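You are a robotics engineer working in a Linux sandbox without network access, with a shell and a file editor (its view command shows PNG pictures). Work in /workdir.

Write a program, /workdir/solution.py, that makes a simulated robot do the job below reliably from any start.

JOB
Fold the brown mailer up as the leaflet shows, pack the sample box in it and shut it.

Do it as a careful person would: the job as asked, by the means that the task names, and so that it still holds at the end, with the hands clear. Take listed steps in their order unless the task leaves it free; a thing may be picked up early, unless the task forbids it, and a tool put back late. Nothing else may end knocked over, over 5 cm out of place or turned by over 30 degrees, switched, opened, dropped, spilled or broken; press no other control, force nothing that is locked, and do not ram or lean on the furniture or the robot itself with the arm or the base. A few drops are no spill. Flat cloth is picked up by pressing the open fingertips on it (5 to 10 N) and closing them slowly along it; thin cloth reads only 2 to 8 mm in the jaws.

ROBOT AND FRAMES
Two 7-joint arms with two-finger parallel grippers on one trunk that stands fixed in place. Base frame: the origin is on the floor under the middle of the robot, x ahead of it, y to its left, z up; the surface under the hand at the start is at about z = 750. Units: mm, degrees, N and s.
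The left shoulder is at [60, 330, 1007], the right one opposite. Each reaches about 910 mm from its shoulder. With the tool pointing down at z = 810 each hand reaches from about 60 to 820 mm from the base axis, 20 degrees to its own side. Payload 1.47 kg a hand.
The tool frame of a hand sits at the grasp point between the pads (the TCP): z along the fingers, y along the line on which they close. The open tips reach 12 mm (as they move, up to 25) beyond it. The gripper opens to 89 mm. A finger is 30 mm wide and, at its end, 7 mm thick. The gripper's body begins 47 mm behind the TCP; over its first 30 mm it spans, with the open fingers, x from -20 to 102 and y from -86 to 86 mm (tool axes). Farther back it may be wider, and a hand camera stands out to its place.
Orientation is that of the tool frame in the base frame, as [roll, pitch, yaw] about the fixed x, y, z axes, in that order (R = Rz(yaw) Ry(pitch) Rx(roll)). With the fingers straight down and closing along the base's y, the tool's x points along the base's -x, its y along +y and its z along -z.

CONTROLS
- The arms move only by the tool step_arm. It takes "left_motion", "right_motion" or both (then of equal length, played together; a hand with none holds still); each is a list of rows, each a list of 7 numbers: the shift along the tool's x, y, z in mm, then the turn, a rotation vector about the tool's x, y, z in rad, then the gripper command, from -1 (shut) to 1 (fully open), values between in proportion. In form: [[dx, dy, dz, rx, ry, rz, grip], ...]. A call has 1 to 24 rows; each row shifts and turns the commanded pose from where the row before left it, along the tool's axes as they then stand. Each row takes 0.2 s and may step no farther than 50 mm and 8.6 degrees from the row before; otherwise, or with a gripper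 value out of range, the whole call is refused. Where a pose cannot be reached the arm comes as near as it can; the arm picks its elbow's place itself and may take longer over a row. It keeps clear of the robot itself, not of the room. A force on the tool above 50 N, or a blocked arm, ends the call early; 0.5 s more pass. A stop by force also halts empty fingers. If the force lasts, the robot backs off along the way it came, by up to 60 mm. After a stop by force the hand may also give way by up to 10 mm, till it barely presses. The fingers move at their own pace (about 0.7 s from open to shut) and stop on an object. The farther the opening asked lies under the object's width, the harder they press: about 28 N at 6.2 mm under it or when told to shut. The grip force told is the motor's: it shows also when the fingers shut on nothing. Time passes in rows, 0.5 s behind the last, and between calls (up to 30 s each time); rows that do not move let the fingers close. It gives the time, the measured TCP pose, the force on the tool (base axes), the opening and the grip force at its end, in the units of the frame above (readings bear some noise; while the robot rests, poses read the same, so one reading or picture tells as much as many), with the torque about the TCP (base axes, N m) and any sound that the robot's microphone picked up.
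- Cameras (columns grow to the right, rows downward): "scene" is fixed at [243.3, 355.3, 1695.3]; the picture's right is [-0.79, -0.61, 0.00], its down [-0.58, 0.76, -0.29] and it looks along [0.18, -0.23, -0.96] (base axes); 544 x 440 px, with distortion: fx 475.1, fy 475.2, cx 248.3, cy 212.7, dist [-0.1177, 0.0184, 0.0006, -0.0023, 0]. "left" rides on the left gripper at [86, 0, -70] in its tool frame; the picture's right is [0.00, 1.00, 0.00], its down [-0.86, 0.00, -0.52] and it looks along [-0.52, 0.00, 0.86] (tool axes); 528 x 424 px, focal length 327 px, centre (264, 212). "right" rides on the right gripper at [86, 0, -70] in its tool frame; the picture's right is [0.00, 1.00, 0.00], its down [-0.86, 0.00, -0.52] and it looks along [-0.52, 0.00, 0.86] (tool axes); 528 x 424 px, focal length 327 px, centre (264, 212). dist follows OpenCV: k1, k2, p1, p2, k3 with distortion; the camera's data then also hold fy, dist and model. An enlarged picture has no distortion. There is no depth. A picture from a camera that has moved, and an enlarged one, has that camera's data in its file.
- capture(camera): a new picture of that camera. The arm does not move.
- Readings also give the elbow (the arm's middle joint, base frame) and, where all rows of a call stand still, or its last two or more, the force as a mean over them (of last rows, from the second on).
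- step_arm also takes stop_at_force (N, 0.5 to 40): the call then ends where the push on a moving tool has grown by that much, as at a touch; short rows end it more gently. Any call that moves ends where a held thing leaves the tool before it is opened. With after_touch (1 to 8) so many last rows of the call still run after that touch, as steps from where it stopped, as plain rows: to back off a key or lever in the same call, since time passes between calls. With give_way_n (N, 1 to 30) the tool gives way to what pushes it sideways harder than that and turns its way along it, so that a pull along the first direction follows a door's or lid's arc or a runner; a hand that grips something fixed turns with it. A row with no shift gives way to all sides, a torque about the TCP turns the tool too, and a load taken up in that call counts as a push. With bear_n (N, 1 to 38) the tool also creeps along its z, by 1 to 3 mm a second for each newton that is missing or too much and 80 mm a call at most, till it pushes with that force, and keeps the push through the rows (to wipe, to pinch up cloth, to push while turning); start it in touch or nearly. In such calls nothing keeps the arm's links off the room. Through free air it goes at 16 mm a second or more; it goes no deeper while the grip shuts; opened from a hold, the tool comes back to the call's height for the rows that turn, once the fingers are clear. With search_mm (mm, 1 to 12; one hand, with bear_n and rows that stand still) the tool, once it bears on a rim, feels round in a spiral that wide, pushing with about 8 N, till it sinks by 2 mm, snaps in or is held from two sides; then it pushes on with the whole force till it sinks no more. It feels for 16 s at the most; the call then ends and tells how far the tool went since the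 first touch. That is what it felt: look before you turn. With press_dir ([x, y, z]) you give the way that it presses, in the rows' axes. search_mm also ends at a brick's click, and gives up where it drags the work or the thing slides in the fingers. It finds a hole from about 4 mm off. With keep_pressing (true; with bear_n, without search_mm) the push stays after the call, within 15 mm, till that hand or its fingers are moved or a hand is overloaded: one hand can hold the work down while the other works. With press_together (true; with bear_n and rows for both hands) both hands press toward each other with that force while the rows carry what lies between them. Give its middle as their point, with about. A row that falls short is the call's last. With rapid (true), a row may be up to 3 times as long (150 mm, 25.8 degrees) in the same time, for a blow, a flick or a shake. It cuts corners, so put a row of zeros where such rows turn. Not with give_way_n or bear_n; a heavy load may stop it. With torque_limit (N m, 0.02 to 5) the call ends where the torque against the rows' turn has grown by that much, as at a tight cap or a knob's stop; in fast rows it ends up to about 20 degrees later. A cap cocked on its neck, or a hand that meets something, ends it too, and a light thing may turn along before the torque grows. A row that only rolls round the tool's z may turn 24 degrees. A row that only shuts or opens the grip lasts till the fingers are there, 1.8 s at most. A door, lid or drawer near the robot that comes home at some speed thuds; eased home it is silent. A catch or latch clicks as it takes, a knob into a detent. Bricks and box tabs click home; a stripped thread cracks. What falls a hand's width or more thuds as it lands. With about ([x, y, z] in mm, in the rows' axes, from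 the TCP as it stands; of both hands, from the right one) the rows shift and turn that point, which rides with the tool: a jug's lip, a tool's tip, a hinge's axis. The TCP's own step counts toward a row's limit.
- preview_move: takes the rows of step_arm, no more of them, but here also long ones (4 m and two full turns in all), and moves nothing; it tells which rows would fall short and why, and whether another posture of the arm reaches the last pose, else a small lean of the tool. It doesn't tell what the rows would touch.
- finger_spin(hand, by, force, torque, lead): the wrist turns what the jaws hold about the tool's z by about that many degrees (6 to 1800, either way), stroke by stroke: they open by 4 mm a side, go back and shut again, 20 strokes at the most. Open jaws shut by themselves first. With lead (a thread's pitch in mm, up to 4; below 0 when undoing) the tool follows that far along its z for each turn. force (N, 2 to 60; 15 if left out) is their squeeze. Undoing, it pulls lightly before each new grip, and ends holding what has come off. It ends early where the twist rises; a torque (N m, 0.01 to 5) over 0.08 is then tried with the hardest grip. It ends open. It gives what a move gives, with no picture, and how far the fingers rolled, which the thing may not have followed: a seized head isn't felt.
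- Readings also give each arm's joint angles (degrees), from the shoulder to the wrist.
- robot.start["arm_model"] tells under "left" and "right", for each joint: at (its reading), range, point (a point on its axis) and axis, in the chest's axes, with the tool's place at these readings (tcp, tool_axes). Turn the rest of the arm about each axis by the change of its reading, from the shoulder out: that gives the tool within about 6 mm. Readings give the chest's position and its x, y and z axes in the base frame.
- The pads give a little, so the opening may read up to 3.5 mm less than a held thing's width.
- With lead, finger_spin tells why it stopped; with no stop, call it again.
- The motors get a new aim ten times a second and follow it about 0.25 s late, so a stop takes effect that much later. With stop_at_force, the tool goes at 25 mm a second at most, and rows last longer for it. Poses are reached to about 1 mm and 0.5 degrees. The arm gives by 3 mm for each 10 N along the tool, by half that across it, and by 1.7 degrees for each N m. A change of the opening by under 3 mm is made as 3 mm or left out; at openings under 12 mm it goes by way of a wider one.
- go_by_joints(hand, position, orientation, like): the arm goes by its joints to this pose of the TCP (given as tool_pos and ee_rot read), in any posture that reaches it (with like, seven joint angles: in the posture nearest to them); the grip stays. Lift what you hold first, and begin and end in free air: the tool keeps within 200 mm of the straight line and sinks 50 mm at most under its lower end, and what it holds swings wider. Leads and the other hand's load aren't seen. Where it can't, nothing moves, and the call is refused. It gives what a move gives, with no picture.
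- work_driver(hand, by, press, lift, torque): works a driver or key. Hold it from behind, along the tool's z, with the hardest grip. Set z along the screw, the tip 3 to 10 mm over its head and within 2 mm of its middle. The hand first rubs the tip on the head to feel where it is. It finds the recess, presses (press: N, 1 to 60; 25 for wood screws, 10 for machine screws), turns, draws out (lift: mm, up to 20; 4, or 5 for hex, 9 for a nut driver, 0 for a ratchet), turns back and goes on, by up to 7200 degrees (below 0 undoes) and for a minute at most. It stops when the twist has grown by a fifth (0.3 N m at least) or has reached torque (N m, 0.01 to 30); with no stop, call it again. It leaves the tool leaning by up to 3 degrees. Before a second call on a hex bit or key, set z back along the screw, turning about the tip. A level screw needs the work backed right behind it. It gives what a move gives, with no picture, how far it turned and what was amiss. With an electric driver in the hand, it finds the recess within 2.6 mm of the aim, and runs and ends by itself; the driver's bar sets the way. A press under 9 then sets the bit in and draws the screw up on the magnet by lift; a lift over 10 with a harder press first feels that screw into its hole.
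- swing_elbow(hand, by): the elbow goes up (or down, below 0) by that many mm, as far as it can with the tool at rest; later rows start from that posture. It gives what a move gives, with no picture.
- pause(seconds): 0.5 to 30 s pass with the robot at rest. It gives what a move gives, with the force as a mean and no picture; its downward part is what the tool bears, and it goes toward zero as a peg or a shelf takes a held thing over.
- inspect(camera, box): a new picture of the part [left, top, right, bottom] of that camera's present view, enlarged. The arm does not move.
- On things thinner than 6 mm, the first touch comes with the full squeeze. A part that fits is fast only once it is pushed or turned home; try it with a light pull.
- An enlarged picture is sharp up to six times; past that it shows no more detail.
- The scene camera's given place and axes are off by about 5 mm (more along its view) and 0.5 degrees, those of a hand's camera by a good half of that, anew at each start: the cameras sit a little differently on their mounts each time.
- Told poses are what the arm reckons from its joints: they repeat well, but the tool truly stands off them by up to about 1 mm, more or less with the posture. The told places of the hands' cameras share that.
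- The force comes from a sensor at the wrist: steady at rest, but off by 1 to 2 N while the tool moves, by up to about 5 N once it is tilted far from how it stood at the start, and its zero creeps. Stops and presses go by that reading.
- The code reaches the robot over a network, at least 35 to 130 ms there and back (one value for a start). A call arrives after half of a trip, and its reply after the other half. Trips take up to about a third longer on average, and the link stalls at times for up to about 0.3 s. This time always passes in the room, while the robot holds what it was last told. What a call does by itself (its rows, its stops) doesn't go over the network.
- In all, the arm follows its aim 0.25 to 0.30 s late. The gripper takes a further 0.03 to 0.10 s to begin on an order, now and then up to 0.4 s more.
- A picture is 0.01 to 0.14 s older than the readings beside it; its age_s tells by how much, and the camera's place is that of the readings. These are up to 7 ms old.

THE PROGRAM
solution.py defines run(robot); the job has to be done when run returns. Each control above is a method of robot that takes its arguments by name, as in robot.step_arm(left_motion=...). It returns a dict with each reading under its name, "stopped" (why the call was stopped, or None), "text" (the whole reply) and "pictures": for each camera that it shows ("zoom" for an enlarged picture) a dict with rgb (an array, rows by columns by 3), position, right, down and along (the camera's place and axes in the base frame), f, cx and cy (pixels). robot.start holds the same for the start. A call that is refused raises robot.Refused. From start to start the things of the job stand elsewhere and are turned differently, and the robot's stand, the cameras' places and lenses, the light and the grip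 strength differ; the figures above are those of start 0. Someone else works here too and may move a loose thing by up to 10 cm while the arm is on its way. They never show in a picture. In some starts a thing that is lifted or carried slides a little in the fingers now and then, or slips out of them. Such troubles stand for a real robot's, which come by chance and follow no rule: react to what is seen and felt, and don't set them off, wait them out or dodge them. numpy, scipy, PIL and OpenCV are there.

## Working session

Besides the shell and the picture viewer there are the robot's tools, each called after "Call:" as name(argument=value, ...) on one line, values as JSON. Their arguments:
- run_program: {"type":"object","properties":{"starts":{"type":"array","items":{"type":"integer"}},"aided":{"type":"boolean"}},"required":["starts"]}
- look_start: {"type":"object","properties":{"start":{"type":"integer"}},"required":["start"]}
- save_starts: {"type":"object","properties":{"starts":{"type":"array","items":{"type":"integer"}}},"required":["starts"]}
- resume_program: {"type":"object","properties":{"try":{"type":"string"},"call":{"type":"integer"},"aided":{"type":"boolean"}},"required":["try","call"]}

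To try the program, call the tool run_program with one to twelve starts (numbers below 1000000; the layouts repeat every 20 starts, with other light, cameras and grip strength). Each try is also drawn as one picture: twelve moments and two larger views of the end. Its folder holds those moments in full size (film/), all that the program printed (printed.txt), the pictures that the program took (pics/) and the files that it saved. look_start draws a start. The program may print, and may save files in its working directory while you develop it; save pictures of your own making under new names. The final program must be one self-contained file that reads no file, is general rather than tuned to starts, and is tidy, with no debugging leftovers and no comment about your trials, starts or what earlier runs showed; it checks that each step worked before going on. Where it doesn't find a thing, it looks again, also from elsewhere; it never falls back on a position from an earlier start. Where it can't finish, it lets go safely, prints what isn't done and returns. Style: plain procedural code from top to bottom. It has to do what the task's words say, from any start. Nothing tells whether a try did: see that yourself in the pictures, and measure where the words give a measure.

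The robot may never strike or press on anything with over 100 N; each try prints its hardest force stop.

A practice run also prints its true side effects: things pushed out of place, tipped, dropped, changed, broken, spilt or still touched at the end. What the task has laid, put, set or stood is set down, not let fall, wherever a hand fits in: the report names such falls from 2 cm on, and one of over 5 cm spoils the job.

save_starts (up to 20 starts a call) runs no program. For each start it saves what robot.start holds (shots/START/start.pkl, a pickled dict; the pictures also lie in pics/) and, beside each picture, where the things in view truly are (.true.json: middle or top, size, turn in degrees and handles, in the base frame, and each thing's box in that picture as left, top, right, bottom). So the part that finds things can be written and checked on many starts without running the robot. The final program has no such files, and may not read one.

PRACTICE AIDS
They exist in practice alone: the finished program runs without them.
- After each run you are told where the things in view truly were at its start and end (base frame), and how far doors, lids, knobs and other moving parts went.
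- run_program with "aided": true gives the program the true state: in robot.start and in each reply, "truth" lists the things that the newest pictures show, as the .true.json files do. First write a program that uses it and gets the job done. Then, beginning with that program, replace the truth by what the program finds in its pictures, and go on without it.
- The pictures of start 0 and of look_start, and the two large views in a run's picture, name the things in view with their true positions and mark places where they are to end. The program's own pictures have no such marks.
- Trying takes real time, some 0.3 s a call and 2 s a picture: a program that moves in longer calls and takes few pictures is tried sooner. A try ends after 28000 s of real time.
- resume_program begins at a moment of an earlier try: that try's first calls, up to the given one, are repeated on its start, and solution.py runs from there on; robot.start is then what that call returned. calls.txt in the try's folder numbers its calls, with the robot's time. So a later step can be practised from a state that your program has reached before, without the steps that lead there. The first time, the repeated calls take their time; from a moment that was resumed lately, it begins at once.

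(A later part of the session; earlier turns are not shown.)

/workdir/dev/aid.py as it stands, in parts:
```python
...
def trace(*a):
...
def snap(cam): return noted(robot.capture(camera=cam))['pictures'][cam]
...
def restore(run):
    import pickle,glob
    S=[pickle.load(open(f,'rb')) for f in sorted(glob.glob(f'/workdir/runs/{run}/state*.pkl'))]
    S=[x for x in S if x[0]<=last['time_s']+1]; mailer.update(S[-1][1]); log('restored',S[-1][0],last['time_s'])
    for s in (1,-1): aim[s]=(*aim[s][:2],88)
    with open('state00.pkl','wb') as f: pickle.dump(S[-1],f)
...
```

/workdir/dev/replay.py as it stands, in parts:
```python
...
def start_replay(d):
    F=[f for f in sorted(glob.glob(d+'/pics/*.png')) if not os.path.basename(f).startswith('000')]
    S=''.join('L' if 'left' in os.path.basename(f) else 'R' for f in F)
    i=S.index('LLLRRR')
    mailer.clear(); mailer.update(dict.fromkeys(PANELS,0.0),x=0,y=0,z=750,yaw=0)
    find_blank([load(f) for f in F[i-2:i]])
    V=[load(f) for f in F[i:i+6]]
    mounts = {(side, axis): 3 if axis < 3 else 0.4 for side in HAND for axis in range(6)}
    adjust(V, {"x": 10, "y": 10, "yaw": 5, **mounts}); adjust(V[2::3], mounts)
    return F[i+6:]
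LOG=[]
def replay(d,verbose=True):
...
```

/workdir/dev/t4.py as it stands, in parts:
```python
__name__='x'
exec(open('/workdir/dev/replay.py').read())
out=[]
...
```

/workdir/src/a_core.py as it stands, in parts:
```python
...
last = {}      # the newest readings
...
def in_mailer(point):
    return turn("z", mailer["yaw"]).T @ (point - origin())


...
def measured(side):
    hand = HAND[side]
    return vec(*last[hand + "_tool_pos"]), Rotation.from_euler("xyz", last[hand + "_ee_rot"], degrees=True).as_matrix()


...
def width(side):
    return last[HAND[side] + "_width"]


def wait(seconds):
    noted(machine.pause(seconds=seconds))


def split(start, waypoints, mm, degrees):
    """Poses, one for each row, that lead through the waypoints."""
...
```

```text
truly, parts that move: brown mailer left back ear turns from 90 (shut) to 0 (open) degrees: 0 at the start, -61.3 to 160.1 on the way, 89.5 at the end; brown mailer left lid wing turns from 90 (shut) to 0 (open) degrees: 0 at the start, 0 to 161.9 on the way, 96.6 at the end; brown mailer back wall turns from 90 (shut) to 0 (open) degrees: -0 at the start, -0 to 156.8 on the way, 91.2 at the end; brown mailer lid turns from 90 (shut) to 0 (open) degrees: -0 at the start, -63.6 to 91.3 on the way, 91.2 at the end; brown mailer left outer wall turns from 90 (shut) to 0 (open) degrees: -0 at the start, -0 to 90.6 on the way, 89.5 at the end; brown mailer left wall top turns from 90 (shut) to 0 (open) degrees: 0 at the start, -0.7 to 98.7 on the way, 88.9 at the end; brown mailer left inner wall turns from 90 (shut) to 0 (open) degrees: 0 at the start, 0 to 109 on the way, 90.4 at the end; brown mailer right inner wall turns from 90 (shut) to 0 (open) degrees: 0 at the start, 0 to 108.5 on the way, 89.5 at the end
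Trouble: the sample box is not in the fingers
The mailer is folded, packed and shut.

start 143: the program ran to its end; ended at 1450 s after 660 calls; force stops 0; side effects: none; picture: runs/094_start143/film.png
truly, at the start (base frame, mm): brown mailer middle [466.0, 36.0, 751.0], turned -64.0 degrees; sample box middle [401.0, -293.0, 763.0], turned -13.0 degrees; brown mailer inside top [469.0, 37.0, 753.0], turned -64.0 degrees; brown mailer left outer wall middle [411.0, 148.0, 751.0], turned to -0.0 degrees (shut 90.0, open 0.0); brown mailer back wall middle [541.0, 72.0, 751.0], turned to -0.0 degrees (shut 90.0, open 0.0); brown mailer left back ear middle [487.0, 179.0, 751.0], turned to 0.0 degrees (shut 90.0, open 0.0); brown mailer left wall top middle [398.0, 175.0, 751.0], turned to 0.0 degrees (shut 90.0, open 0.0); brown mailer front wall middle [391.0, 0.0, 751.0], turned to 0.0 degrees (shut 90.0, open 0.0); brown mailer left front ear middle [340.0, 108.0, 751.0], turned to -0.0 degrees (shut 90.0, open 0.0); brown mailer left inner wall middle [386.0, 202.0, 751.0], turned to 0.0 degrees (shut 90.0, open 0.0); brown mailer left lid wing middle [569.0, 203.0, 751.0], turned to 0.0 degrees (shut 90.0, open 0.0); brown mailer lid middle [614.0, 107.0, 751.0], turned to -0.0 degrees (shut 90.0, open 0.0); brown mailer right outer wall middle [520.0, -77.0, 751.0], turned to -0.0 degrees (shut 90.0, open 0.0); brown mailer right back ear middle [591.0, -37.0, 751.0], turned to 0.0 degrees (shut 90.0, open 0.0); brown mailer right front ear middle [444.0, -107.0, 751.0], turned to -0.0 degrees (shut 90.0, open 0.0); brown mailer right wall top middle [533.0, -104.0, 751.0], turned to 0.0 degrees (shut 90.0, open 0.0)
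truly, at the end (base frame, mm): brown mailer left wall top middle [440.0, 95.0, 805.0], turned to 88.6 degrees (shut 90.0, open 0.0); brown mailer right wall top middle [435.0, -96.0, 805.0], turned to 89.1 degrees (shut 90.0, open 0.0); brown mailer left lid wing middle [440.0, 84.0, 783.0], turned to 97.4 degrees (shut 90.0, open 0.0); brown mailer left outer wall middle [440.0, 98.0, 778.0], turned to 89.5 degrees (shut 90.0, open 0.0); brown mailer right outer wall middle [435.0, -99.0, 778.0], turned to 89.5 degrees (shut 90.0, open 0.0); brown mailer right lid wing middle [435.0, -86.0, 783.0], turned to 95.3 degrees (shut 90.0, open 0.0); brown mailer left inner wall middle [440.0, 91.0, 779.0], turned to 90.7 degrees (shut 90.0, open 0.0); brown mailer right inner wall middle [435.0, -92.0, 779.0], turned to 90.1 degrees (shut 90.0, open 0.0); brown mailer lid middle [438.0, -1.0, 802.0], turned to 91.2 degrees (shut 90.0, open 0.0); brown mailer front wall middle [380.0, 1.0, 778.0], turned to 89.3 degrees (shut 90.0, open 0.0); brown mailer tuck flap middle [383.0, 1.0, 777.0], turned to 88.3 degrees (shut 90.0, open 0.0); brown mailer back wall middle [493.0, -2.0, 778.0], turned to 91.2 degrees (shut 90.0, open 0.0)
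truly, parts that move: brown mailer left outer wall turns from 90 (shut) to 0 (open) degrees: -0 at the start, -0 to 90.6 on the way, 89.5 at the end; brown mailer back wall turns from 90 (shut) to 0 (open) degrees: -0 at the start, -0 to 156.8 on the way, 91.2 at the end; brown mailer left back ear turns from 90 (shut) to 0 (open) degrees: 0 at the start, -61.3 to 164.6 on the way, 89.5 at the end; brown mailer left wall top turns from 90 (shut) to 0 (open) degrees: 0 at the start, -0.8 to 98.7 on the way, 88.6 at the end; brown mailer front wall turns from 90 (shut) to 0 (open) degrees: 0 at the start, 0 to 156.6 on the way, 89.3 at the end; brown mailer left front ear turns from 90 (shut) to 0 (open) degrees: -0 at the start, -65.2 to 160.3 on the way, 89.5 at the end; brown mailer left inner wall turns from 90 (shut) to 0 (open) degrees: 0 at the start, 0 to 108.7 on the way, 90.7 at the end; brown mailer left lid wing turns from 90 (shut) to 0 (open) degrees: 0 at the start, 0 to 164.3 on the way, 97.4 at the end
The mailer is folded, packed and shut.

start 144: the program ran to its end; ended at 1501 s after 681 calls; force stops 0; side effects: none; picture: runs/094_start144/film.png
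truly, at the start (base frame, mm): brown mailer middle [469.0, 116.0, 751.0], turned -60.0 degrees; sample box middle [531.0, -179.0, 763.0], turned 111.0 degrees; brown mailer inside top [473.0, 118.0, 753.0], turned -60.0 degrees; brown mailer left lid wing middle [560.0, 291.0, 751.0], turned to 0.0 degrees (shut 90.0, open 0.0); brown mailer left back ear middle [481.0, 261.0, 751.0], turned to 0.0 degrees (shut 90.0, open 0.0); brown mailer lid middle [612.0, 198.0, 751.0], turned to -0.0 degrees (shut 90.0, open 0.0); brown mailer back wall middle [542.0, 158.0, 751.0], turned to -0.0 degrees (shut 90.0, open 0.0); brown mailer tuck flap middle [679.0, 237.0, 751.0], turned to -0.0 degrees (shut 90.0, open 0.0); brown mailer right inner wall middle [561.0, -43.0, 751.0], turned to 0.0 degrees (shut 90.0, open 0.0); brown mailer right front ear middle [458.0, -28.0, 751.0], turned to -0.0 degrees (shut 90.0, open 0.0); brown mailer left outer wall middle [407.0, 225.0, 751.0], turned to -0.0 degrees (shut 90.0, open 0.0); brown mailer left wall top middle [392.0, 251.0, 751.0], turned to 0.0 degrees (shut 90.0, open 0.0); brown mailer left inner wall middle [378.0, 276.0, 751.0], turned to 0.0 degrees (shut 90.0, open 0.0); brown mailer right wall top middle [546.0, -18.0, 751.0], turned to 0.0 degrees (shut 90.0, open 0.0); brown mailer right outer wall middle [532.0, 8.0, 751.0], turned to -0.0 degrees (shut 90.0, open 0.0); brown mailer right lid wing middle [666.0, 107.0, 751.0], turned to 0.0 degrees (shut 90.0, open 0.0)
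truly, at the end (base frame, mm): brown mailer right wall top middle [444.0, -96.0, 805.0], turned to 87.4 degrees (shut 90.0, open 0.0); brown mailer left wall top middle [439.0, 95.0, 805.0], turned to 88.7 degrees (shut 90.0, open 0.0); brown mailer right lid wing middle [443.0, -85.0, 783.0], turned to 96.9 degrees (shut 90.0, open 0.0); brown mailer right outer wall middle [444.0, -99.0, 778.0], turned to 89.5 degrees (shut 90.0, open 0.0); brown mailer left outer wall middle [439.0, 98.0, 778.0], turned to 89.5 degrees (shut 90.0, open 0.0); brown mailer left lid wing middle [439.0, 84.0, 783.0], turned to 96.7 degrees (shut 90.0, open 0.0); brown mailer right inner wall middle [443.0, -92.0, 779.0], turned to 91.8 degrees (shut 90.0, open 0.0); brown mailer left inner wall middle [439.0, 91.0, 779.0], turned to 90.5 degrees (shut 90.0, open 0.0); brown mailer lid middle [442.0, 0.0, 802.0], turned to 91.3 degrees (shut 90.0, open 0.0); brown mailer front wall middle [384.0, -2.0, 778.0], turned to 89.3 degrees (shut 90.0, open 0.0); brown mailer tuck flap middle [387.0, -2.0, 777.0], turned to 88.2 degrees (shut 90.0, open 0.0); brown mailer back wall middle [497.0, 1.0, 778.0], turned to 91.1 degrees (shut 90.0, open 0.0)
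truly, parts that move: brown mailer left lid wing turns from 90 (shut) to 0 (open) degrees: 0 at the start, 0 to 161.9 on the way, 96.7 at the end; brown mailer left back ear turns from 90 (shut) to 0 (open) degrees: 0 at the start, -62.2 to 161.4 on the way, 89.5 at the end; brown mailer lid turns from 90 (shut) to 0 (open) degrees: -0 at the start, -63.3 to 91.3 on the way, 91.3 at the end; brown mailer back wall turns from 90 (shut) to 0 (open) degrees: -0 at the start, -0 to 157.1 on the way, 91.1 at the end; brown mailer tuck flap turns from 90 (shut) to 0 (open) degrees: -0 at the start, -0.1 to 111.8 on the way, 88.2 at the end; brown mailer right inner wall turns from 90 (shut) to 0 (open) degrees: 0 at the start, 0 to 108.4 on the way, 91.8 at the end; brown mailer right front ear turns from 90 (shut) to 0 (open) degrees: -0 at the start, -53.7 to 162.5 on the way, 89.6 at the end; brown mailer left outer wall turns from 90 (shut) to 0 (open) degrees: -0 at the start, -0 to 90.6 on the way, 89.5 at the end
The mailer is folded, packed and shut.

start 145: the program ran to its end; ended at 1539 s after 716 calls; force stops 0; side effects: none; picture: runs/094_start145/film.png
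truly, at the start (base frame, mm): brown mailer middle [377.0, 111.0, 751.0], turned -19.0 degrees; sample box middle [356.0, -122.0, 763.0], turned -164.0 degrees; brown mailer inside top [378.0, 114.0, 753.0], turned -19.0 degrees; brown mailer lid middle [430.0, 266.0, 751.0], turned to -0.0 degrees (shut 90.0, open 0.0); brown mailer tuck flap middle [455.0, 340.0, 751.0], turned to -0.0 degrees (shut 90.0, open 0.0); brown mailer left lid wing middle [330.0, 302.0, 751.0], turned to 0.0 degrees (shut 90.0, open 0.0); brown mailer right lid wing middle [531.0, 233.0, 751.0], turned to 0.0 degrees (shut 90.0, open 0.0); brown mailer back wall middle [404.0, 189.0, 751.0], turned to -0.0 degrees (shut 90.0, open 0.0); brown mailer left back ear middle [290.0, 226.0, 751.0], turned to 0.0 degrees (shut 90.0, open 0.0); brown mailer right back ear middle [517.0, 149.0, 751.0], turned to 0.0 degrees (shut 90.0, open 0.0); brown mailer right front ear middle [464.0, -5.0, 751.0], turned to -0.0 degrees (shut 90.0, open 0.0); brown mailer front wall middle [350.0, 32.0, 751.0], turned to 0.0 degrees (shut 90.0, open 0.0); brown mailer left outer wall middle [259.0, 151.0, 751.0], turned to -0.0 degrees (shut 90.0, open 0.0); brown mailer right outer wall middle [495.0, 70.0, 751.0], turned to -0.0 degrees (shut 90.0, open 0.0); brown mailer left wall top middle [230.0, 160.0, 751.0], turned to -0.0 degrees (shut 90.0, open 0.0); brown mailer right wall top middle [524.0, 61.0, 751.0], turned to 0.0 degrees (shut 90.0, open 0.0)
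truly, at the end (base frame, mm): brown mailer left wall top middle [370.0, 96.0, 805.0], turned to 90.2 degrees (shut 90.0, open 0.0); brown mailer right wall top middle [371.0, -94.0, 805.0], turned to 90.0 degrees (shut 90.0, open 0.0); brown mailer left outer wall middle [370.0, 100.0, 778.0], turned to 89.5 degrees (shut 90.0, open 0.0); brown mailer left lid wing middle [370.0, 86.0, 783.0], turned to 96.3 degrees (shut 90.0, open 0.0); brown mailer right outer wall middle [371.0, -98.0, 778.0], turned to 89.5 degrees (shut 90.0, open 0.0); brown mailer right lid wing middle [371.0, -83.0, 783.0], turned to 97.6 degrees (shut 90.0, open 0.0); brown mailer left inner wall middle [370.0, 92.0, 778.0], turned to 89.0 degrees (shut 90.0, open 0.0); brown mailer right inner wall middle [371.0, -90.0, 778.0], turned to 89.3 degrees (shut 90.0, open 0.0); brown mailer lid middle [371.0, 1.0, 802.0], turned to 91.3 degrees (shut 90.0, open 0.0); brown mailer front wall middle [314.0, 1.0, 778.0], turned to 89.3 degrees (shut 90.0, open 0.0); brown mailer tuck flap middle [317.0, 1.0, 777.0], turned to 88.2 degrees (shut 90.0, open 0.0); brown mailer back wall middle [427.0, 1.0, 778.0], turned to 91.1 degrees (shut 90.0, open 0.0)
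truly, parts that move: brown mailer lid turns from 90 (shut) to 0 (open) degrees: -0 at the start, -63.8 to 91.3 on the way, 91.3 at the end; brown mailer tuck flap turns from 90 (shut) to 0 (open) degrees: -0 at the start, -0 to 114 on the way, 88.2 at the end; brown mailer left lid wing turns from 90 (shut) to 0 (open) degrees: 0 at the start, 0 to 161.6 on the way, 96.3 at the end; brown mailer right lid wing turns from 90 (shut) to 0 (open) degrees: 0 at the start, 0 to 163 on the way, 97.6 at the end; brown mailer back wall turns from 90 (shut) to 0 (open) degrees: -0 at the start, -0 to 156.8 on the way, 91.1 at the end; brown mailer left back ear turns from 90 (shut) to 0 (open) degrees: 0 at the start, -61.3 to 161.9 on the way, 89.5 at the end; brown mailer right back ear turns from 90 (shut) to 0 (open) degrees: 0 at the start, -61.3 to 160.5 on the way, 89.5 at the end; brown mailer right front ear turns from 90 (shut) to 0 (open) degrees: -0 at the start, -61.4 to 163.6 on the way, 89.5 at the end
The mailer is folded, packed and shut.

start 146: the program ran to its end; ended at 1568 s after 707 calls; force stops 1, the hardest at 50 N; side effects: none; picture: runs/094_start146/film.png
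truly, at the start (base frame, mm): brown mailer middle [360.0, 218.0, 751.0], turned -51.0 degrees; sample box middle [530.0, -96.0, 763.0], turned -57.0 degrees; brown mailer inside top [363.0, 221.0, 753.0], turned -51.0 degrees; brown mailer right inner wall middle [475.0, 74.0, 751.0], turned to 0.0 degrees (shut 90.0, open 0.0); brown mailer right wall top middle [457.0, 97.0, 751.0], turned to 0.0 degrees (shut 90.0, open 0.0); brown mailer right outer wall middle [438.0, 121.0, 751.0], turned to -0.0 degrees (shut 90.0, open 0.0); brown mailer right front ear middle [371.0, 74.0, 751.0], turned to -0.0 degrees (shut 90.0, open 0.0); brown mailer left lid wing middle [424.0, 405.0, 751.0], turned to 0.0 degrees (shut 90.0, open 0.0); brown mailer lid middle [489.0, 321.0, 751.0], turned to -0.0 degrees (shut 90.0, open 0.0); brown mailer right back ear middle [499.0, 176.0, 751.0], turned to 0.0 degrees (shut 90.0, open 0.0); brown mailer left back ear middle [350.0, 363.0, 751.0], turned to 0.0 degrees (shut 90.0, open 0.0); brown mailer tuck flap middle [550.0, 369.0, 751.0], turned to -0.0 degrees (shut 90.0, open 0.0); brown mailer back wall middle [425.0, 270.0, 751.0], turned to -0.0 degrees (shut 90.0, open 0.0); brown mailer front wall middle [295.0, 167.0, 751.0], turned to 0.0 degrees (shut 90.0, open 0.0); brown mailer left outer wall middle [282.0, 316.0, 751.0], turned to -0.0 degrees (shut 90.0, open 0.0); brown mailer left wall top middle [264.0, 339.0, 751.0], turned to 0.0 degrees (shut 90.0, open 0.0)
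truly, at the end (base frame, mm): brown mailer middle [358.0, -2.0, 751.0], turned -89.0 degrees; brown mailer left wall top middle [356.0, 93.0, 804.0], turned to 92.2 degrees (shut 90.0, open 0.0); brown mailer right wall top middle [359.0, -97.0, 805.0], turned to 89.4 degrees (shut 90.0, open 0.0); brown mailer left outer wall middle [356.0, 97.0, 778.0], turned to 89.5 degrees (shut 90.0, open 0.0); brown mailer left lid wing middle [356.0, 83.0, 783.0], turned to 96.3 degrees (shut 90.0, open 0.0); brown mailer right outer wall middle [360.0, -101.0, 778.0], turned to 89.5 degrees (shut 90.0, open 0.0); brown mailer right lid wing middle [359.0, -87.0, 783.0], turned to 96.7 degrees (shut 90.0, open 0.0); brown mailer left inner wall middle [356.0, 89.0, 778.0], turned to 87.0 degrees (shut 90.0, open 0.0); brown mailer right inner wall middle [359.0, -93.0, 779.0], turned to 89.8 degrees (shut 90.0, open 0.0); brown mailer lid middle [358.0, -2.0, 802.0], turned to 91.3 degrees (shut 90.0, open 0.0); brown mailer front wall middle [301.0, -3.0, 778.0], turned to 89.4 degrees (shut 90.0, open 0.0); brown mailer tuck flap middle [304.0, -3.0, 777.0], turned to 88.2 degrees (shut 90.0, open 0.0); brown mailer back wall middle [414.0, -1.0, 778.0], turned to 91.1 degrees (shut 90.0, open 0.0)
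truly, parts that move: brown mailer right inner wall turns from 90 (shut) to 0 (open) degrees: 0 at the start, 0 to 108.6 on the way, 89.8 at the end; brown mailer right wall top turns from 90 (shut) to 0 (open) degrees: 0 at the start, -0.7 to 98.8 on the way, 89.4 at the end; brown mailer right outer wall turns from 90 (shut) to 0 (open) degrees: -0 at the start, -0 to 90.7 on the way, 89.5 at the end; brown mailer right front ear turns from 90 (shut) to 0 (open) degrees: -0 at the start, -58.5 to 162.6 on the way, 89.5 at the end; brown mailer left lid wing turns from 90 (shut) to 0 (open) degrees: 0 at the start, 0 to 161.6 on the way, 96.3 at the end; brown mailer lid turns from 90 (shut) to 0 (open) degrees: -0 at the start, -63.9 to 91.3 on the way, 91.3 at the end; brown mailer right back ear turns from 90 (shut) to 0 (open) degrees: 0 at the start, -59.7 to 161.4 on the way, 89.5 at the end; brown mailer left back ear turns from 90 (shut) to 0 (open) degrees: 0 at the start, -59.7 to 160 on the way, 89.5 at the end
The mailer is folded, packed and shut.

start 147: the program ran to its end; ended at 1160 s after 559 calls; force stops 2, the hardest at 58 N; side effects: none; picture: runs/094_start147/film.png
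truly, at the start (base frame, mm): brown mailer middle [503.0, 19.0, 751.0], turned -45.0 degrees; sample box middle [392.0, -195.0, 763.0], turned -42.0 degrees; brown mailer inside top [506.0, 22.0, 753.0], turned -45.0 degrees; brown mailer left lid wing middle [544.0, 212.0, 751.0], turned to 0.0 degrees (shut 90.0, open 0.0); brown mailer tuck flap middle [673.0, 192.0, 751.0], turned to -0.0 degrees (shut 90.0, open 0.0); brown mailer lid middle [619.0, 136.0, 751.0], turned to -0.0 degrees (shut 90.0, open 0.0); brown mailer left back ear middle [475.0, 161.0, 751.0], turned to 0.0 degrees (shut 90.0, open 0.0); brown mailer back wall middle [562.0, 78.0, 751.0], turned to -0.0 degrees (shut 90.0, open 0.0); brown mailer left outer wall middle [414.0, 107.0, 751.0], turned to -0.0 degrees (shut 90.0, open 0.0); brown mailer left wall top middle [393.0, 128.0, 751.0], turned to 0.0 degrees (shut 90.0, open 0.0); brown mailer right lid wing middle [695.0, 63.0, 751.0], turned to 0.0 degrees (shut 90.0, open 0.0); brown mailer left inner wall middle [372.0, 148.0, 751.0], turned to 0.0 degrees (shut 90.0, open 0.0); brown mailer right front ear middle [531.0, -123.0, 751.0], turned to -0.0 degrees (shut 90.0, open 0.0); leaflet middle [856.0, 122.0, 883.0], turned -83.0 degrees; brown mailer right inner wall middle [635.0, -110.0, 751.0], turned to 0.0 degrees (shut 90.0, open 0.0); brown mailer right back ear middle [646.0, -7.0, 751.0], turned to 0.0 degrees (shut 90.0, open 0.0)
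truly, at the end (base frame, mm): brown mailer middle [372.0, -175.0, 808.0], turned -80.0 degrees; sample box middle [400.0, -412.0, 763.0], turned -90.0 degrees; brown mailer inside top [373.0, -174.0, 804.0], turned -80.0 degrees; brown mailer front wall middle [398.0, -170.0, 864.0], turned to 91.4 degrees (shut 90.0, open 0.0); brown mailer right outer wall middle [416.0, -267.0, 808.0], turned to 89.6 degrees (shut 90.0, open 0.0); brown mailer left outer wall middle [380.0, -73.0, 808.0], turned to 89.5 degrees (shut 90.0, open 0.0); brown mailer right inner wall middle [416.0, -259.0, 808.0], turned to 100.8 degrees (shut 90.0, open 0.0); brown mailer left lid wing middle [460.0, -51.0, 753.0], turned to 0.6 degrees (shut 90.0, open 0.0); brown mailer right lid wing middle [499.0, -259.0, 753.0], turned to 0.5 degrees (shut 90.0, open 0.0); brown mailer lid middle [478.0, -155.0, 752.0], turned to 0.4 degrees (shut 90.0, open 0.0); brown mailer tuck flap middle [555.0, -141.0, 754.0], turned to 0.4 degrees (shut 90.0, open 0.0)
truly, parts that move: brown mailer left lid wing turns from 90 (shut) to 0 (open) degrees: 0 at the start, 0 to 0.6 on the way, 0.6 at the end; brown mailer tuck flap turns from 90 (shut) to 0 (open) degrees: -0 at the start, -0 to 0.4 on the way, 0.4 at the end; brown mailer lid turns from 90 (shut) to 0 (open) degrees: -0 at the start, -1.6 to 6.7 on the way, 0.4 at the end; brown mailer left back ear turns from 90 (shut) to 0 (open) degrees: 0 at the start, -56.1 to 161.4 on the way, 89.5 at the end; brown mailer back wall turns from 90 (shut) to 0 (open) degrees: -0 at the start, -0 to 155.3 on the way, 90.5 at the end; brown mailer left outer wall turns from 90 (shut) to 0 (open) degrees: -0 at the start, -0 to 90.6 on the way, 89.5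 at the end; brown mailer left wall top turns from 90 (shut) to 0 (open) degrees: 0 at the start, -0.8 to 98.8 on the way, 88.1 at the end; brown mailer right lid wing turns from 90 (shut) to 0 (open) degrees: 0 at the start, 0 to 0.5 on the way, 0.5 at the end
Trouble: a finger came down on the blank
Trouble: the left hand finds no way to its work: it found no way there; nothing moved
Trouble: the left hand ran into something
Trouble: the left hand ran into something
Trouble: could not lock the right side
Not done: lock the sides, fold the wings and the tuck flap, pack the sample box, shut the mailer

start 148: the program ran to its end; ended at 1622 s after 720 calls; force stops 0; side effects: none; picture: runs/094_start148/film.png
truly, at the start (base frame, mm): brown mailer middle [426.0, 170.0, 751.0], turned -138.0 degrees; sample box middle [314.0, -115.0, 763.0], turned -4.0 degrees; brown mailer inside top [428.0, 167.0, 753.0], turned -138.0 degrees; brown mailer left front ear middle [459.0, 311.0, 751.0], turned to -0.0 degrees (shut 90.0, open 0.0); brown mailer right lid wing middle [459.0, -24.0, 751.0], turned to 0.0 degrees (shut 90.0, open 0.0); brown mailer front wall middle [370.0, 231.0, 751.0], turned to 0.0 degrees (shut 90.0, open 0.0); brown mailer left outer wall middle [518.0, 254.0, 751.0], turned to -0.0 degrees (shut 90.0, open 0.0); brown mailer left wall top middle [540.0, 274.0, 751.0], turned to 0.0 degrees (shut 90.0, open 0.0); brown mailer left inner wall middle [562.0, 294.0, 751.0], turned to 0.0 degrees (shut 90.0, open 0.0); brown mailer right back ear middle [392.0, 29.0, 751.0], turned to 0.0 degrees (shut 90.0, open 0.0); brown mailer tuck flap middle [589.0, -9.0, 751.0], turned to -0.0 degrees (shut 90.0, open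 0.0); brown mailer lid middle [537.0, 48.0, 751.0], turned to -0.0 degrees (shut 90.0, open 0.0); brown mailer left back ear middle [569.0, 190.0, 751.0], turned to 0.0 degrees (shut 90.0, open 0.0); brown mailer back wall middle [482.0, 108.0, 751.0], turned to -0.0 degrees (shut 90.0, open 0.0); brown mailer right front ear middle [282.0, 149.0, 751.0], turned to -0.0 degrees (shut 90.0, open 0.0); brown mailer right wall top middle [311.0, 65.0, 751.0], turned to 0.0 degrees (shut 90.0, open 0.0)
truly, at the end (base frame, mm): brown mailer right wall top middle [385.0, -97.0, 805.0], turned to 90.1 degrees (shut 90.0, open 0.0); brown mailer left wall top middle [379.0, 93.0, 804.0], turned to 91.9 degrees (shut 90.0, open 0.0); brown mailer right lid wing middle [385.0, -87.0, 783.0], turned to 96.3 degrees (shut 90.0, open 0.0); brown mailer right outer wall middle [385.0, -100.0, 778.0], turned to 89.5 degrees (shut 90.0, open 0.0); brown mailer left outer wall middle [379.0, 97.0, 778.0], turned to 89.5 degrees (shut 90.0, open 0.0); brown mailer left lid wing middle [380.0, 83.0, 783.0], turned to 96.3 degrees (shut 90.0, open 0.0); brown mailer right inner wall middle [384.0, -93.0, 778.0], turned to 89.2 degrees (shut 90.0, open 0.0); brown mailer left inner wall middle [379.0, 89.0, 778.0], turned to 87.4 degrees (shut 90.0, open 0.0); brown mailer lid middle [383.0, -2.0, 802.0], turned to 91.5 degrees (shut 90.0, open 0.0); brown mailer front wall middle [325.0, -4.0, 778.0], turned to 89.4 degrees (shut 90.0, open 0.0); brown mailer tuck flap middle [328.0, -3.0, 777.0], turned to 88.0 degrees (shut 90.0, open 0.0); brown mailer back wall middle [438.0, 0.0, 778.0], turned to 90.9 degrees (shut 90.0, open 0.0)
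truly, parts that move: brown mailer left front ear turns from 90 (shut) to 0 (open) degrees: -0 at the start, -65.9 to 163.2 on the way, 89.5 at the end; brown mailer right lid wing turns from 90 (shut) to 0 (open) degrees: 0 at the start, 0 to 161.2 on the way, 96.3 at the end; brown mailer front wall turns from 90 (shut) to 0 (open) degrees: 0 at the start, 0 to 156.7 on the way, 89.4 at the end; brown mailer left outer wall turns from 90 (shut) to 0 (open) degrees: -0 at the start, -0 to 90.6 on the way, 89.5 at the end; brown mailer left wall top turns from 90 (shut) to 0 (open) degrees: 0 at the start, -0.7 to 98.6 on the way, 91.9 at the end; brown mailer left inner wall turns from 90 (shut) to 0 (open) degrees: 0 at the start, 0 to 109.3 on the way, 87.4 at the end; brown mailer right back ear turns from 90 (shut) to 0 (open) degrees: 0 at the start, -56.9 to 160.5 on the way, 89.5 at the end; brown mailer tuck flap turns from 90 (shut) to 0 (open) degrees: -0 at the start, -0 to 113.2 on the way, 88 at the end
The mailer is folded, packed and shut.

start 149: the program ran to its end; ended at 1469 s after 676 calls; force stops 0; side effects: none; picture: runs/094_start149/film.png
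truly, at the start (base frame, mm): brown mailer middle [459.0, 78.0, 751.0], turned -111.0 degrees; sample box middle [510.0, -204.0, 763.0], turned 107.0 degrees; brown mailer inside top [463.0, 77.0, 753.0], turned -111.0 degrees; brown mailer left front ear middle [425.0, 219.0, 751.0], turned to -0.0 degrees (shut 90.0, open 0.0); brown mailer left outer wall middle [503.0, 195.0, 751.0], turned to -0.0 degrees (shut 90.0, open 0.0); brown mailer left wall top middle [513.0, 223.0, 751.0], turned to 0.0 degrees (shut 90.0, open 0.0); brown mailer front wall middle [381.0, 107.0, 751.0], turned to 0.0 degrees (shut 90.0, open 0.0); brown mailer left inner wall middle [524.0, 250.0, 751.0], turned to 0.0 degrees (shut 90.0, open 0.0); brown mailer right inner wall middle [394.0, -94.0, 751.0], turned to 0.0 degrees (shut 90.0, open 0.0); brown mailer right wall top middle [404.0, -67.0, 751.0], turned to 0.0 degrees (shut 90.0, open 0.0); brown mailer right back ear middle [493.0, -63.0, 751.0], turned to 0.0 degrees (shut 90.0, open 0.0); brown mailer right outer wall middle [415.0, -39.0, 751.0], turned to -0.0 degrees (shut 90.0, open 0.0); brown mailer left back ear middle [577.0, 161.0, 751.0], turned to 0.0 degrees (shut 90.0, open 0.0); brown mailer right lid wing middle [576.0, -80.0, 751.0], turned to 0.0 degrees (shut 90.0, open 0.0); brown mailer back wall middle [537.0, 49.0, 751.0], turned to -0.0 degrees (shut 90.0, open 0.0); brown mailer right front ear middle [340.0, -5.0, 751.0], turned to -0.0 degrees (shut 90.0, open 0.0)
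truly, at the end (base frame, mm): brown mailer left wall top middle [439.0, 92.0, 805.0], turned to 87.8 degrees (shut 90.0, open 0.0); brown mailer right wall top middle [442.0, -98.0, 805.0], turned to 88.7 degrees (shut 90.0, open 0.0); brown mailer left outer wall middle [439.0, 96.0, 778.0], turned to 89.5 degrees (shut 90.0, open 0.0); brown mailer left lid wing middle [439.0, 82.0, 783.0], turned to 96.6 degrees (shut 90.0, open 0.0); brown mailer right outer wall middle [442.0, -101.0, 778.0], turned to 89.5 degrees (shut 90.0, open 0.0); brown mailer right lid wing middle [442.0, -88.0, 783.0], turned to 95.7 degrees (shut 90.0, open 0.0); brown mailer left inner wall middle [439.0, 89.0, 779.0], turned to 91.4 degrees (shut 90.0, open 0.0); brown mailer right inner wall middle [442.0, -94.0, 779.0], turned to 90.6 degrees (shut 90.0, open 0.0); brown mailer lid middle [441.0, -3.0, 802.0], turned to 91.3 degrees (shut 90.0, open 0.0); brown mailer front wall middle [384.0, -4.0, 778.0], turned to 89.3 degrees (shut 90.0, open 0.0); brown mailer tuck flap middle [387.0, -4.0, 777.0], turned to 88.2 degrees (shut 90.0, open 0.0); brown mailer back wall middle [497.0, -2.0, 778.0], turned to 91.1 degrees (shut 90.0, open 0.0)
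truly, parts that move: brown mailer left front ear turns from 90 (shut) to 0 (open) degrees: -0 at the start, -62.4 to 162.4 on the way, 89.5 at the end; brown mailer left outer wall turns from 90 (shut) to 0 (open) degrees: -0 at the start, -0 to 90.6 on the way, 89.5 at the end; brown mailer left wall top turns from 90 (shut) to 0 (open) degrees: 0 at the start, -0.8 to 98.7 on the way, 87.8 at the end; brown mailer front wall turns from 90 (shut) to 0 (open) degrees: 0 at the start, 0 to 156 on the way, 89.3 at the end; brown mailer left inner wall turns from 90 (shut) to 0 (open) degrees: 0 at the start, 0 to 108.7 on the way, 91.4 at the end; brown mailer right inner wall turns from 90 (shut) to 0 (open) degrees: 0 at the start, 0 to 108.8 on the way, 90.6 at the end; brown mailer right wall top turns from 90 (shut) to 0 (open) degrees: 0 at the start, -0.7 to 98.7 on the way, 88.7 at the end; brown mailer right back ear turns from 90 (shut) to 0 (open) degrees: 0 at the start, -58.5 to 161.3 on the way, 89.5 at the end
The mailer is folded, packed and shut.
```

View /workdir/runs/094_start147/film.png

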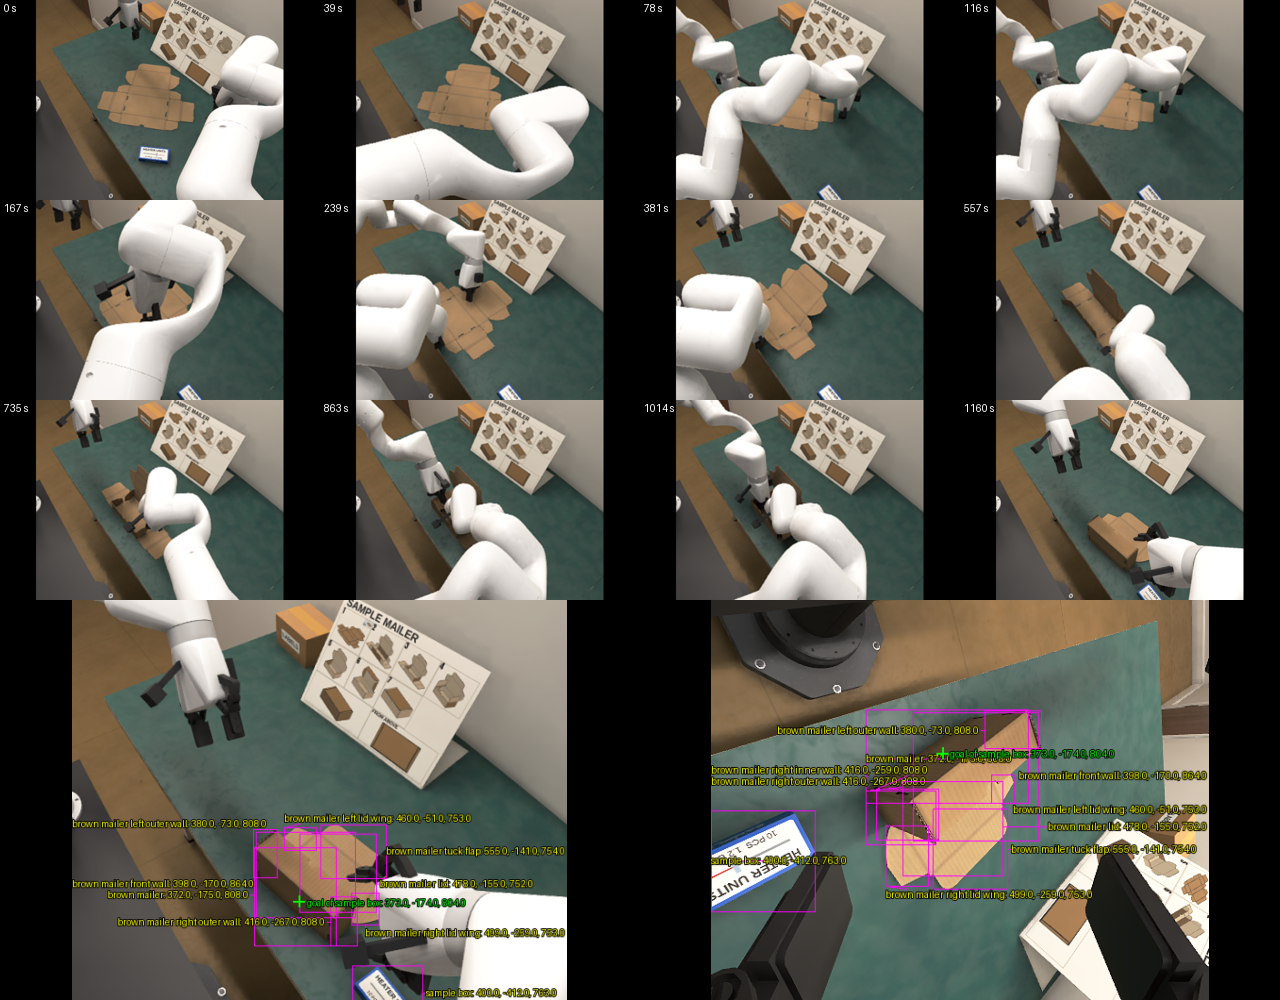

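```bash
cd /workdir && cp solution.py bak/final_094.py && cp -r src bak/src_094; ls runs/094_start147/pics | grep png | tr '\n' ' '; head -3 runs/094_start147/calls.txt; tail -130 runs/094_start147/calls.txt | cut -c1-110
```

```text
000_left.png 000_right.png 000_scene.png 009_left.png 010_right.png 015_left.png 016_right.png 021_right.png 039_left.png 040_right.png 044_left.png 045_right.png 050_left.png 051_right.png 080_left.png 081_right.png 127_left.png 128_right.png 135_left.png 138_left.png 142_left.png 146_right.png 150_right.png 153_right.png 197_left.png 198_right.png 223_left.png 224_right.png 238_left.png 239_right.png 278_left.png 279_right.png 313_left.png 314_right.png 354_left.png 355_right.png 394_left.png 395_right.png 426_left.png 427_right.png 466_left.png 467_right.png 512_left.png 513_right.png 549_left.png 550_right.png 585_left.png 586_right.png 592_left.png 593_right.png 604_left.png 605_right.png 615_left.png 616_right.png 1 0.8 s step_arm
2 2.6 s go_by_joints
3 4.0 s step_arm
429 915.4 s step_arm
430 918.2 s step_arm
431 919.0 s step_arm
432 920.4 s step_arm
433 921.8 s step_arm
434 923.6 s step_arm
435 926.0 s step_arm
436 927.7 s step_arm
437 928.9 s step_arm
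438 930.1 s step_arm
439 934.1 s step_arm
440 949.6 s pause
441 952.3 s step_arm
442 953.8 s pause
443 955.6 s step_arm
444 957.0 s step_arm
445 958.2 s step_arm
446 959.4 s step_arm
447 960.9 s step_arm
448 963.1 s step_arm
449 964.3 s step_arm
450 965.7 s step_arm
451 967.1 s step_arm
452 968.7 s go_by_joints
453 970.7 s step_arm
454 972.3 s step_arm
455 974.4 s go_by_joints
456 976.4 s step_arm
457 977.5 s pause
458 977.5 s capture
459 977.6 s capture
460 979.6 s go_by_joints
461 981.6 s step_arm
462 983.6 s step_arm
463 987.0 s step_arm
464 989.4 s step_arm
465 991.8 s step_arm
466 993.1 s step_arm
467 994.5 s step_arm
468 995.7 s step_arm
469 997.1 s go_by_joints
470 998.5 s step_arm
471 1000.2 s step_arm
472 1004.0 s step_arm
473 1006.4 s step_arm
474 1009.8 s step_arm
475 1014.0 s step_arm
476 1017.6 s step_arm
477 1018.8 s step_arm
478 1020.2 s step_arm
479 1022.2 s step_arm
480 1026.0 s step_arm
481 1027.7 s step_arm
482 1029.1 s step_arm
483 1030.9 s step_arm
484 1032.1 s step_arm
485 1035.5 s step_arm
486 1037.3 s step_arm
487 1038.9 s step_arm
488 1040.5 s go_by_joints
489 1042.5 s step_arm
490 1043.9 s step_arm
491 1046.2 s go_by_joints
492 1048.2 s step_arm
493 1049.3 s pause
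494 1049.3 s capture
495 1049.4 s capture
496 1051.4 s go_by_joints
497 1053.4 s step_arm
498 1055.4 s step_arm
499 1058.8 s step_arm
500 1061.2 s step_arm
501 1063.5 s step_arm
502 1064.9 s step_arm
503 1066.1 s step_arm
504 1067.6 s go_by_joints
505 1069.0 s step_arm
506 1070.8 s step_arm
507 1074.6 s step_arm
508 1077.0 s step_arm
509 1080.3 s step_arm
510 1084.5 s step_arm
511 1088.1 s step_arm
512 1089.5 s step_arm
513 1090.9 s step_arm
514 1092.9 s step_arm
515 1096.7 s step_arm
516 1099.2 s step_arm
517 1100.6 s step_arm
518 1102.6 s step_arm
519 1103.8 s step_arm
520 1107.2 s step_arm
521 1109.0 s step_arm
522 1110.4 s step_arm
523 1112.7 s go_by_joints
524 1114.7 s step_arm
525 1116.3 s step_arm
526 1117.9 s go_by_joints
527 1119.9 s step_arm
528 1121.0 s pause
529 1121.0 s capture
530 1121.1 s capture
531 1122.8 s go_by_joints
532 1124.0 s go_by_joints
533 1125.1 s pause
534 1125.1 s capture
535 1125.2 s capture
536 1127.7 s go_by_joints
537 1129.7 s step_arm
538 1131.8 s step_arm
539 1133.4 s step_arm
540 1135.0 s step_arm
541 1136.0 s step_arm
542 1138.1 s go_by_joints
543 1140.1 s step_arm
544 1140.9 s go_by_joints
545 1142.0 s pause
546 1142.0 s capture
547 1142.0 s capture
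548 1145.4 s go_by_joints
549 1148.2 s step_arm
550 1150.3 s step_arm
551 1151.8 s step_arm
552 1153.4 s step_arm
553 1154.4 s step_arm
554 1156.4 s go_by_joints
555 1158.4 s step_arm
556 1159.5 s pause
557 1159.5 s capture
558 1159.6 s capture
```

```bash
cd /workdir && python - <<'EOF'
from PIL import Image
d='runs/094_start147/pics/'
N=[('549_left','550_right'),('585_left','586_right'),('592_left','593_right')]
S=Image.new('RGB',(528*2,424*3))
for i,p in enumerate(N):
    for k,n in enumerate(p): S.paste(Image.open(d+n+'.png'),(528*k,424*i))
S.save('dev/t.png')
EOF
tail -2 runs/094_start147/calls.txt; for t in 1014 863; do ls runs/094_start147/film; break; done
```

```text
557 1159.5 s capture
558 1159.6 s capture
00_0s.png
01_39s.png
02_78s.png
03_116s.png
04_167s.png
05_239s.png
06_381s.png
07_557s.png
08_735s.png
09_863s.png
10_1014s.png
11_1160s.png
```

View /workdir/dev/t.png

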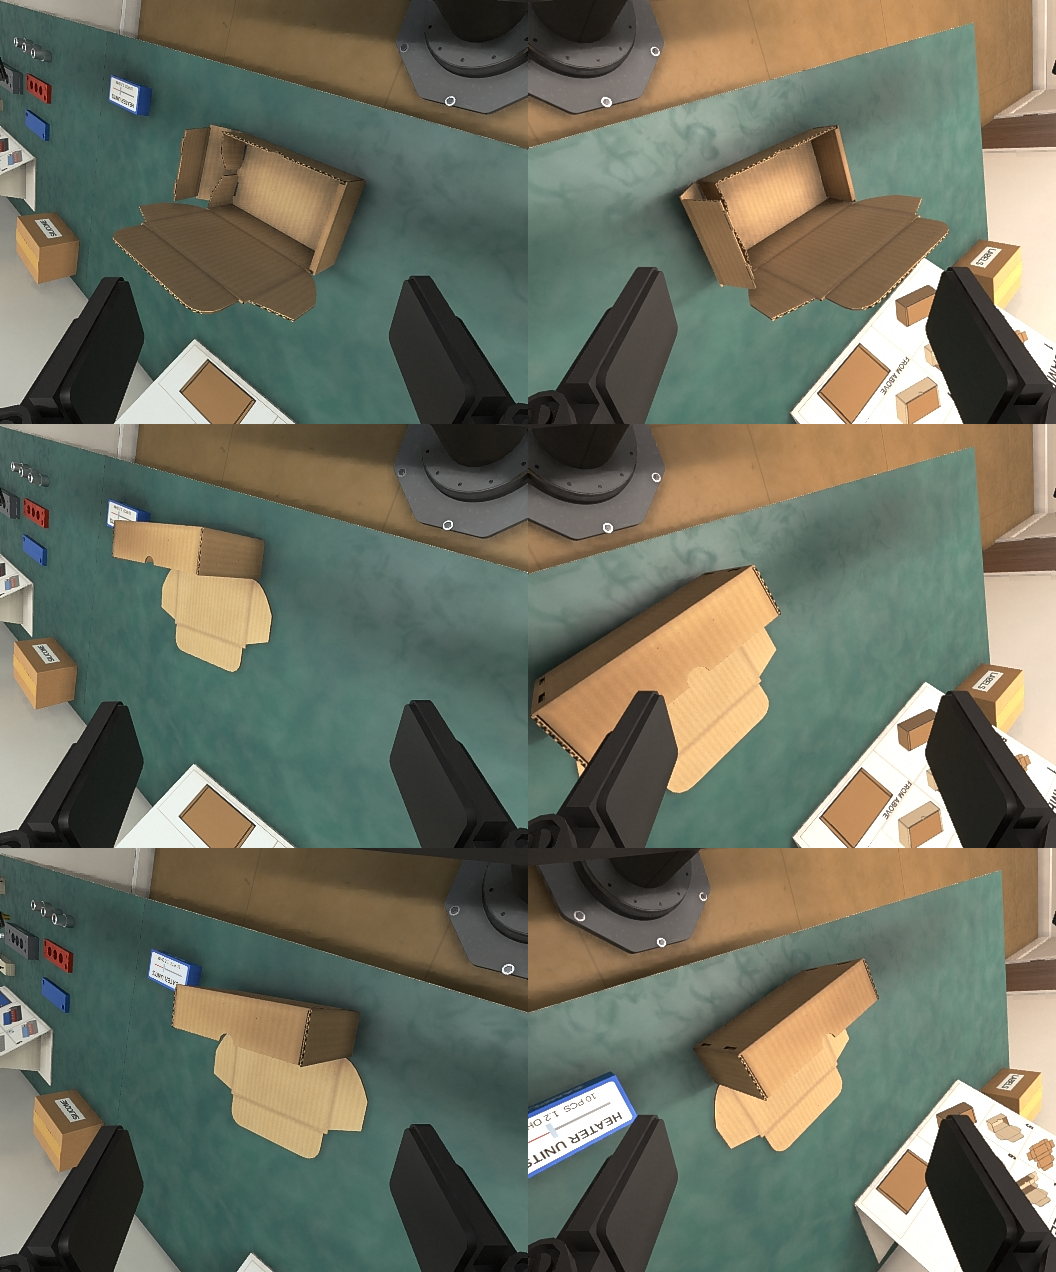

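```bash
cd /workdir && cat > dev/mkstate.py <<'EOF'
# usage: python dev/mkstate.py RUN : write state files of an unaided run from its pictures, so that restore() works
import sys
__name__='x'
exec(open('/workdir/dev/replay.py').read())
d='/workdir/runs/'+sys.argv[1]
try: replay(d,True)
except Exception as e: print('ERR',repr(e))
T=[float(l.split()[1]) for l in open(d+'/calls.txt') if l[0].isdigit() and 'capture' in l]
F=[os.path.basename(f)[:3] for f in sorted(glob.glob(d+'/pics/*.png')) if not os.path.basename(f).startswith('000')]
for i,L in enumerate(LOG): pickle.dump((T[F.index(L['views'][1]['n'])],L['after']),open(d+'/state%02d.pkl'%(i+1),'wb'))
EOF
python dev/mkstate.py 094_start147; dev/at 094_start147
dev/mk <<'EOF'
restore('094_start147')
wait(.5); trace('now', width(-1), last['right_gripper_force'], in_mailer(measured(-1)[0]))
snap('right'); trace('r'); snap('left'); snap('scene'); trace('s'); log(TRUTH['brown mailer'])
EOF
```

```text
197 crease the back wall 350 435.6 -1.3 1.1 {'base': 45, 'back wall': 0} True
223 crease the front wall 423 437.5 -1.0 1.2 {'base': 44, 'back wall': 0, 'front wall': 26} True
238 tip the blank onto its base 377 435.3 -0.9 1.1 {'base': 0, 'back wall': 41, 'front wall': 36} True
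278 fold the front wall up 461 436.0 -1.1 1.4 {'back wall': 41, 'front wall': 89, 'left front ear': -30, 'right front ear': -29} True
313 fold the back wall up 482 436.0 -1.2 1.4 {'back wall': 94, 'left back ear': -30, 'right back ear': -30, 'front wall': 87} True
354 fold the left ears in 452 435.9 -1.1 1.3 {'back wall': 86, 'left back ear': 92, 'left front ear': 96} True
394 fold the right ears in 412 436.1 -1.2 1.4 {'back wall': 85, 'right back ear': 96, 'right front ear': 96} True
426 set the walls upright 465 436.4 -1.2 1.4 {'back wall': 88} True
466 raise the left side 454 436.5 -1.2 1.3 {'back wall': 88, 'left outer wall': 51, 'left wall top': 47, 'left inner wall': 14} True
512 raise the right side 444 436.7 -1.2 1.3 {'back wall': 88, 'right outer wall': 50, 'right wall top': 45, 'right inner wall': 15} True
549 lock the left side 428 437.7 -1.7 1.5 {'back wall': 88, 'left outer wall': 88, 'left wall top': 91, 'left inner wall': 90} True
585 lock the right side 158 424.4 -159.1 10.9 {'back wall': -31, 'right outer wall': 72, 'right wall top': 86, 'right inner wall': 90} False
592 lock the right side 205 424.6 -160.1 10.9 {'back wall': -28, 'right outer wall': 49, 'right wall top': -34, 'right inner wall': 89} False
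604 lock the right side 203 424.9 -161.0 10.9 {'back wall': -28, 'right outer wall': 77, 'right wall top': -55, 'right inner wall': 76} False
615 lock the right side 204 427.6 -163.9 10.6 {'back wall': -28, 'right outer wall': 77, 'right wall top': -47, 'right inner wall': 69} False
ERR IndexError('pop from empty list')
/workdir/runs/094_start147 01:165 02:188 03:202 04:239 05:271 06:309 07:346 08:377 09:415 10:459 11:495 12:530 13:535 14:547 15:558
```

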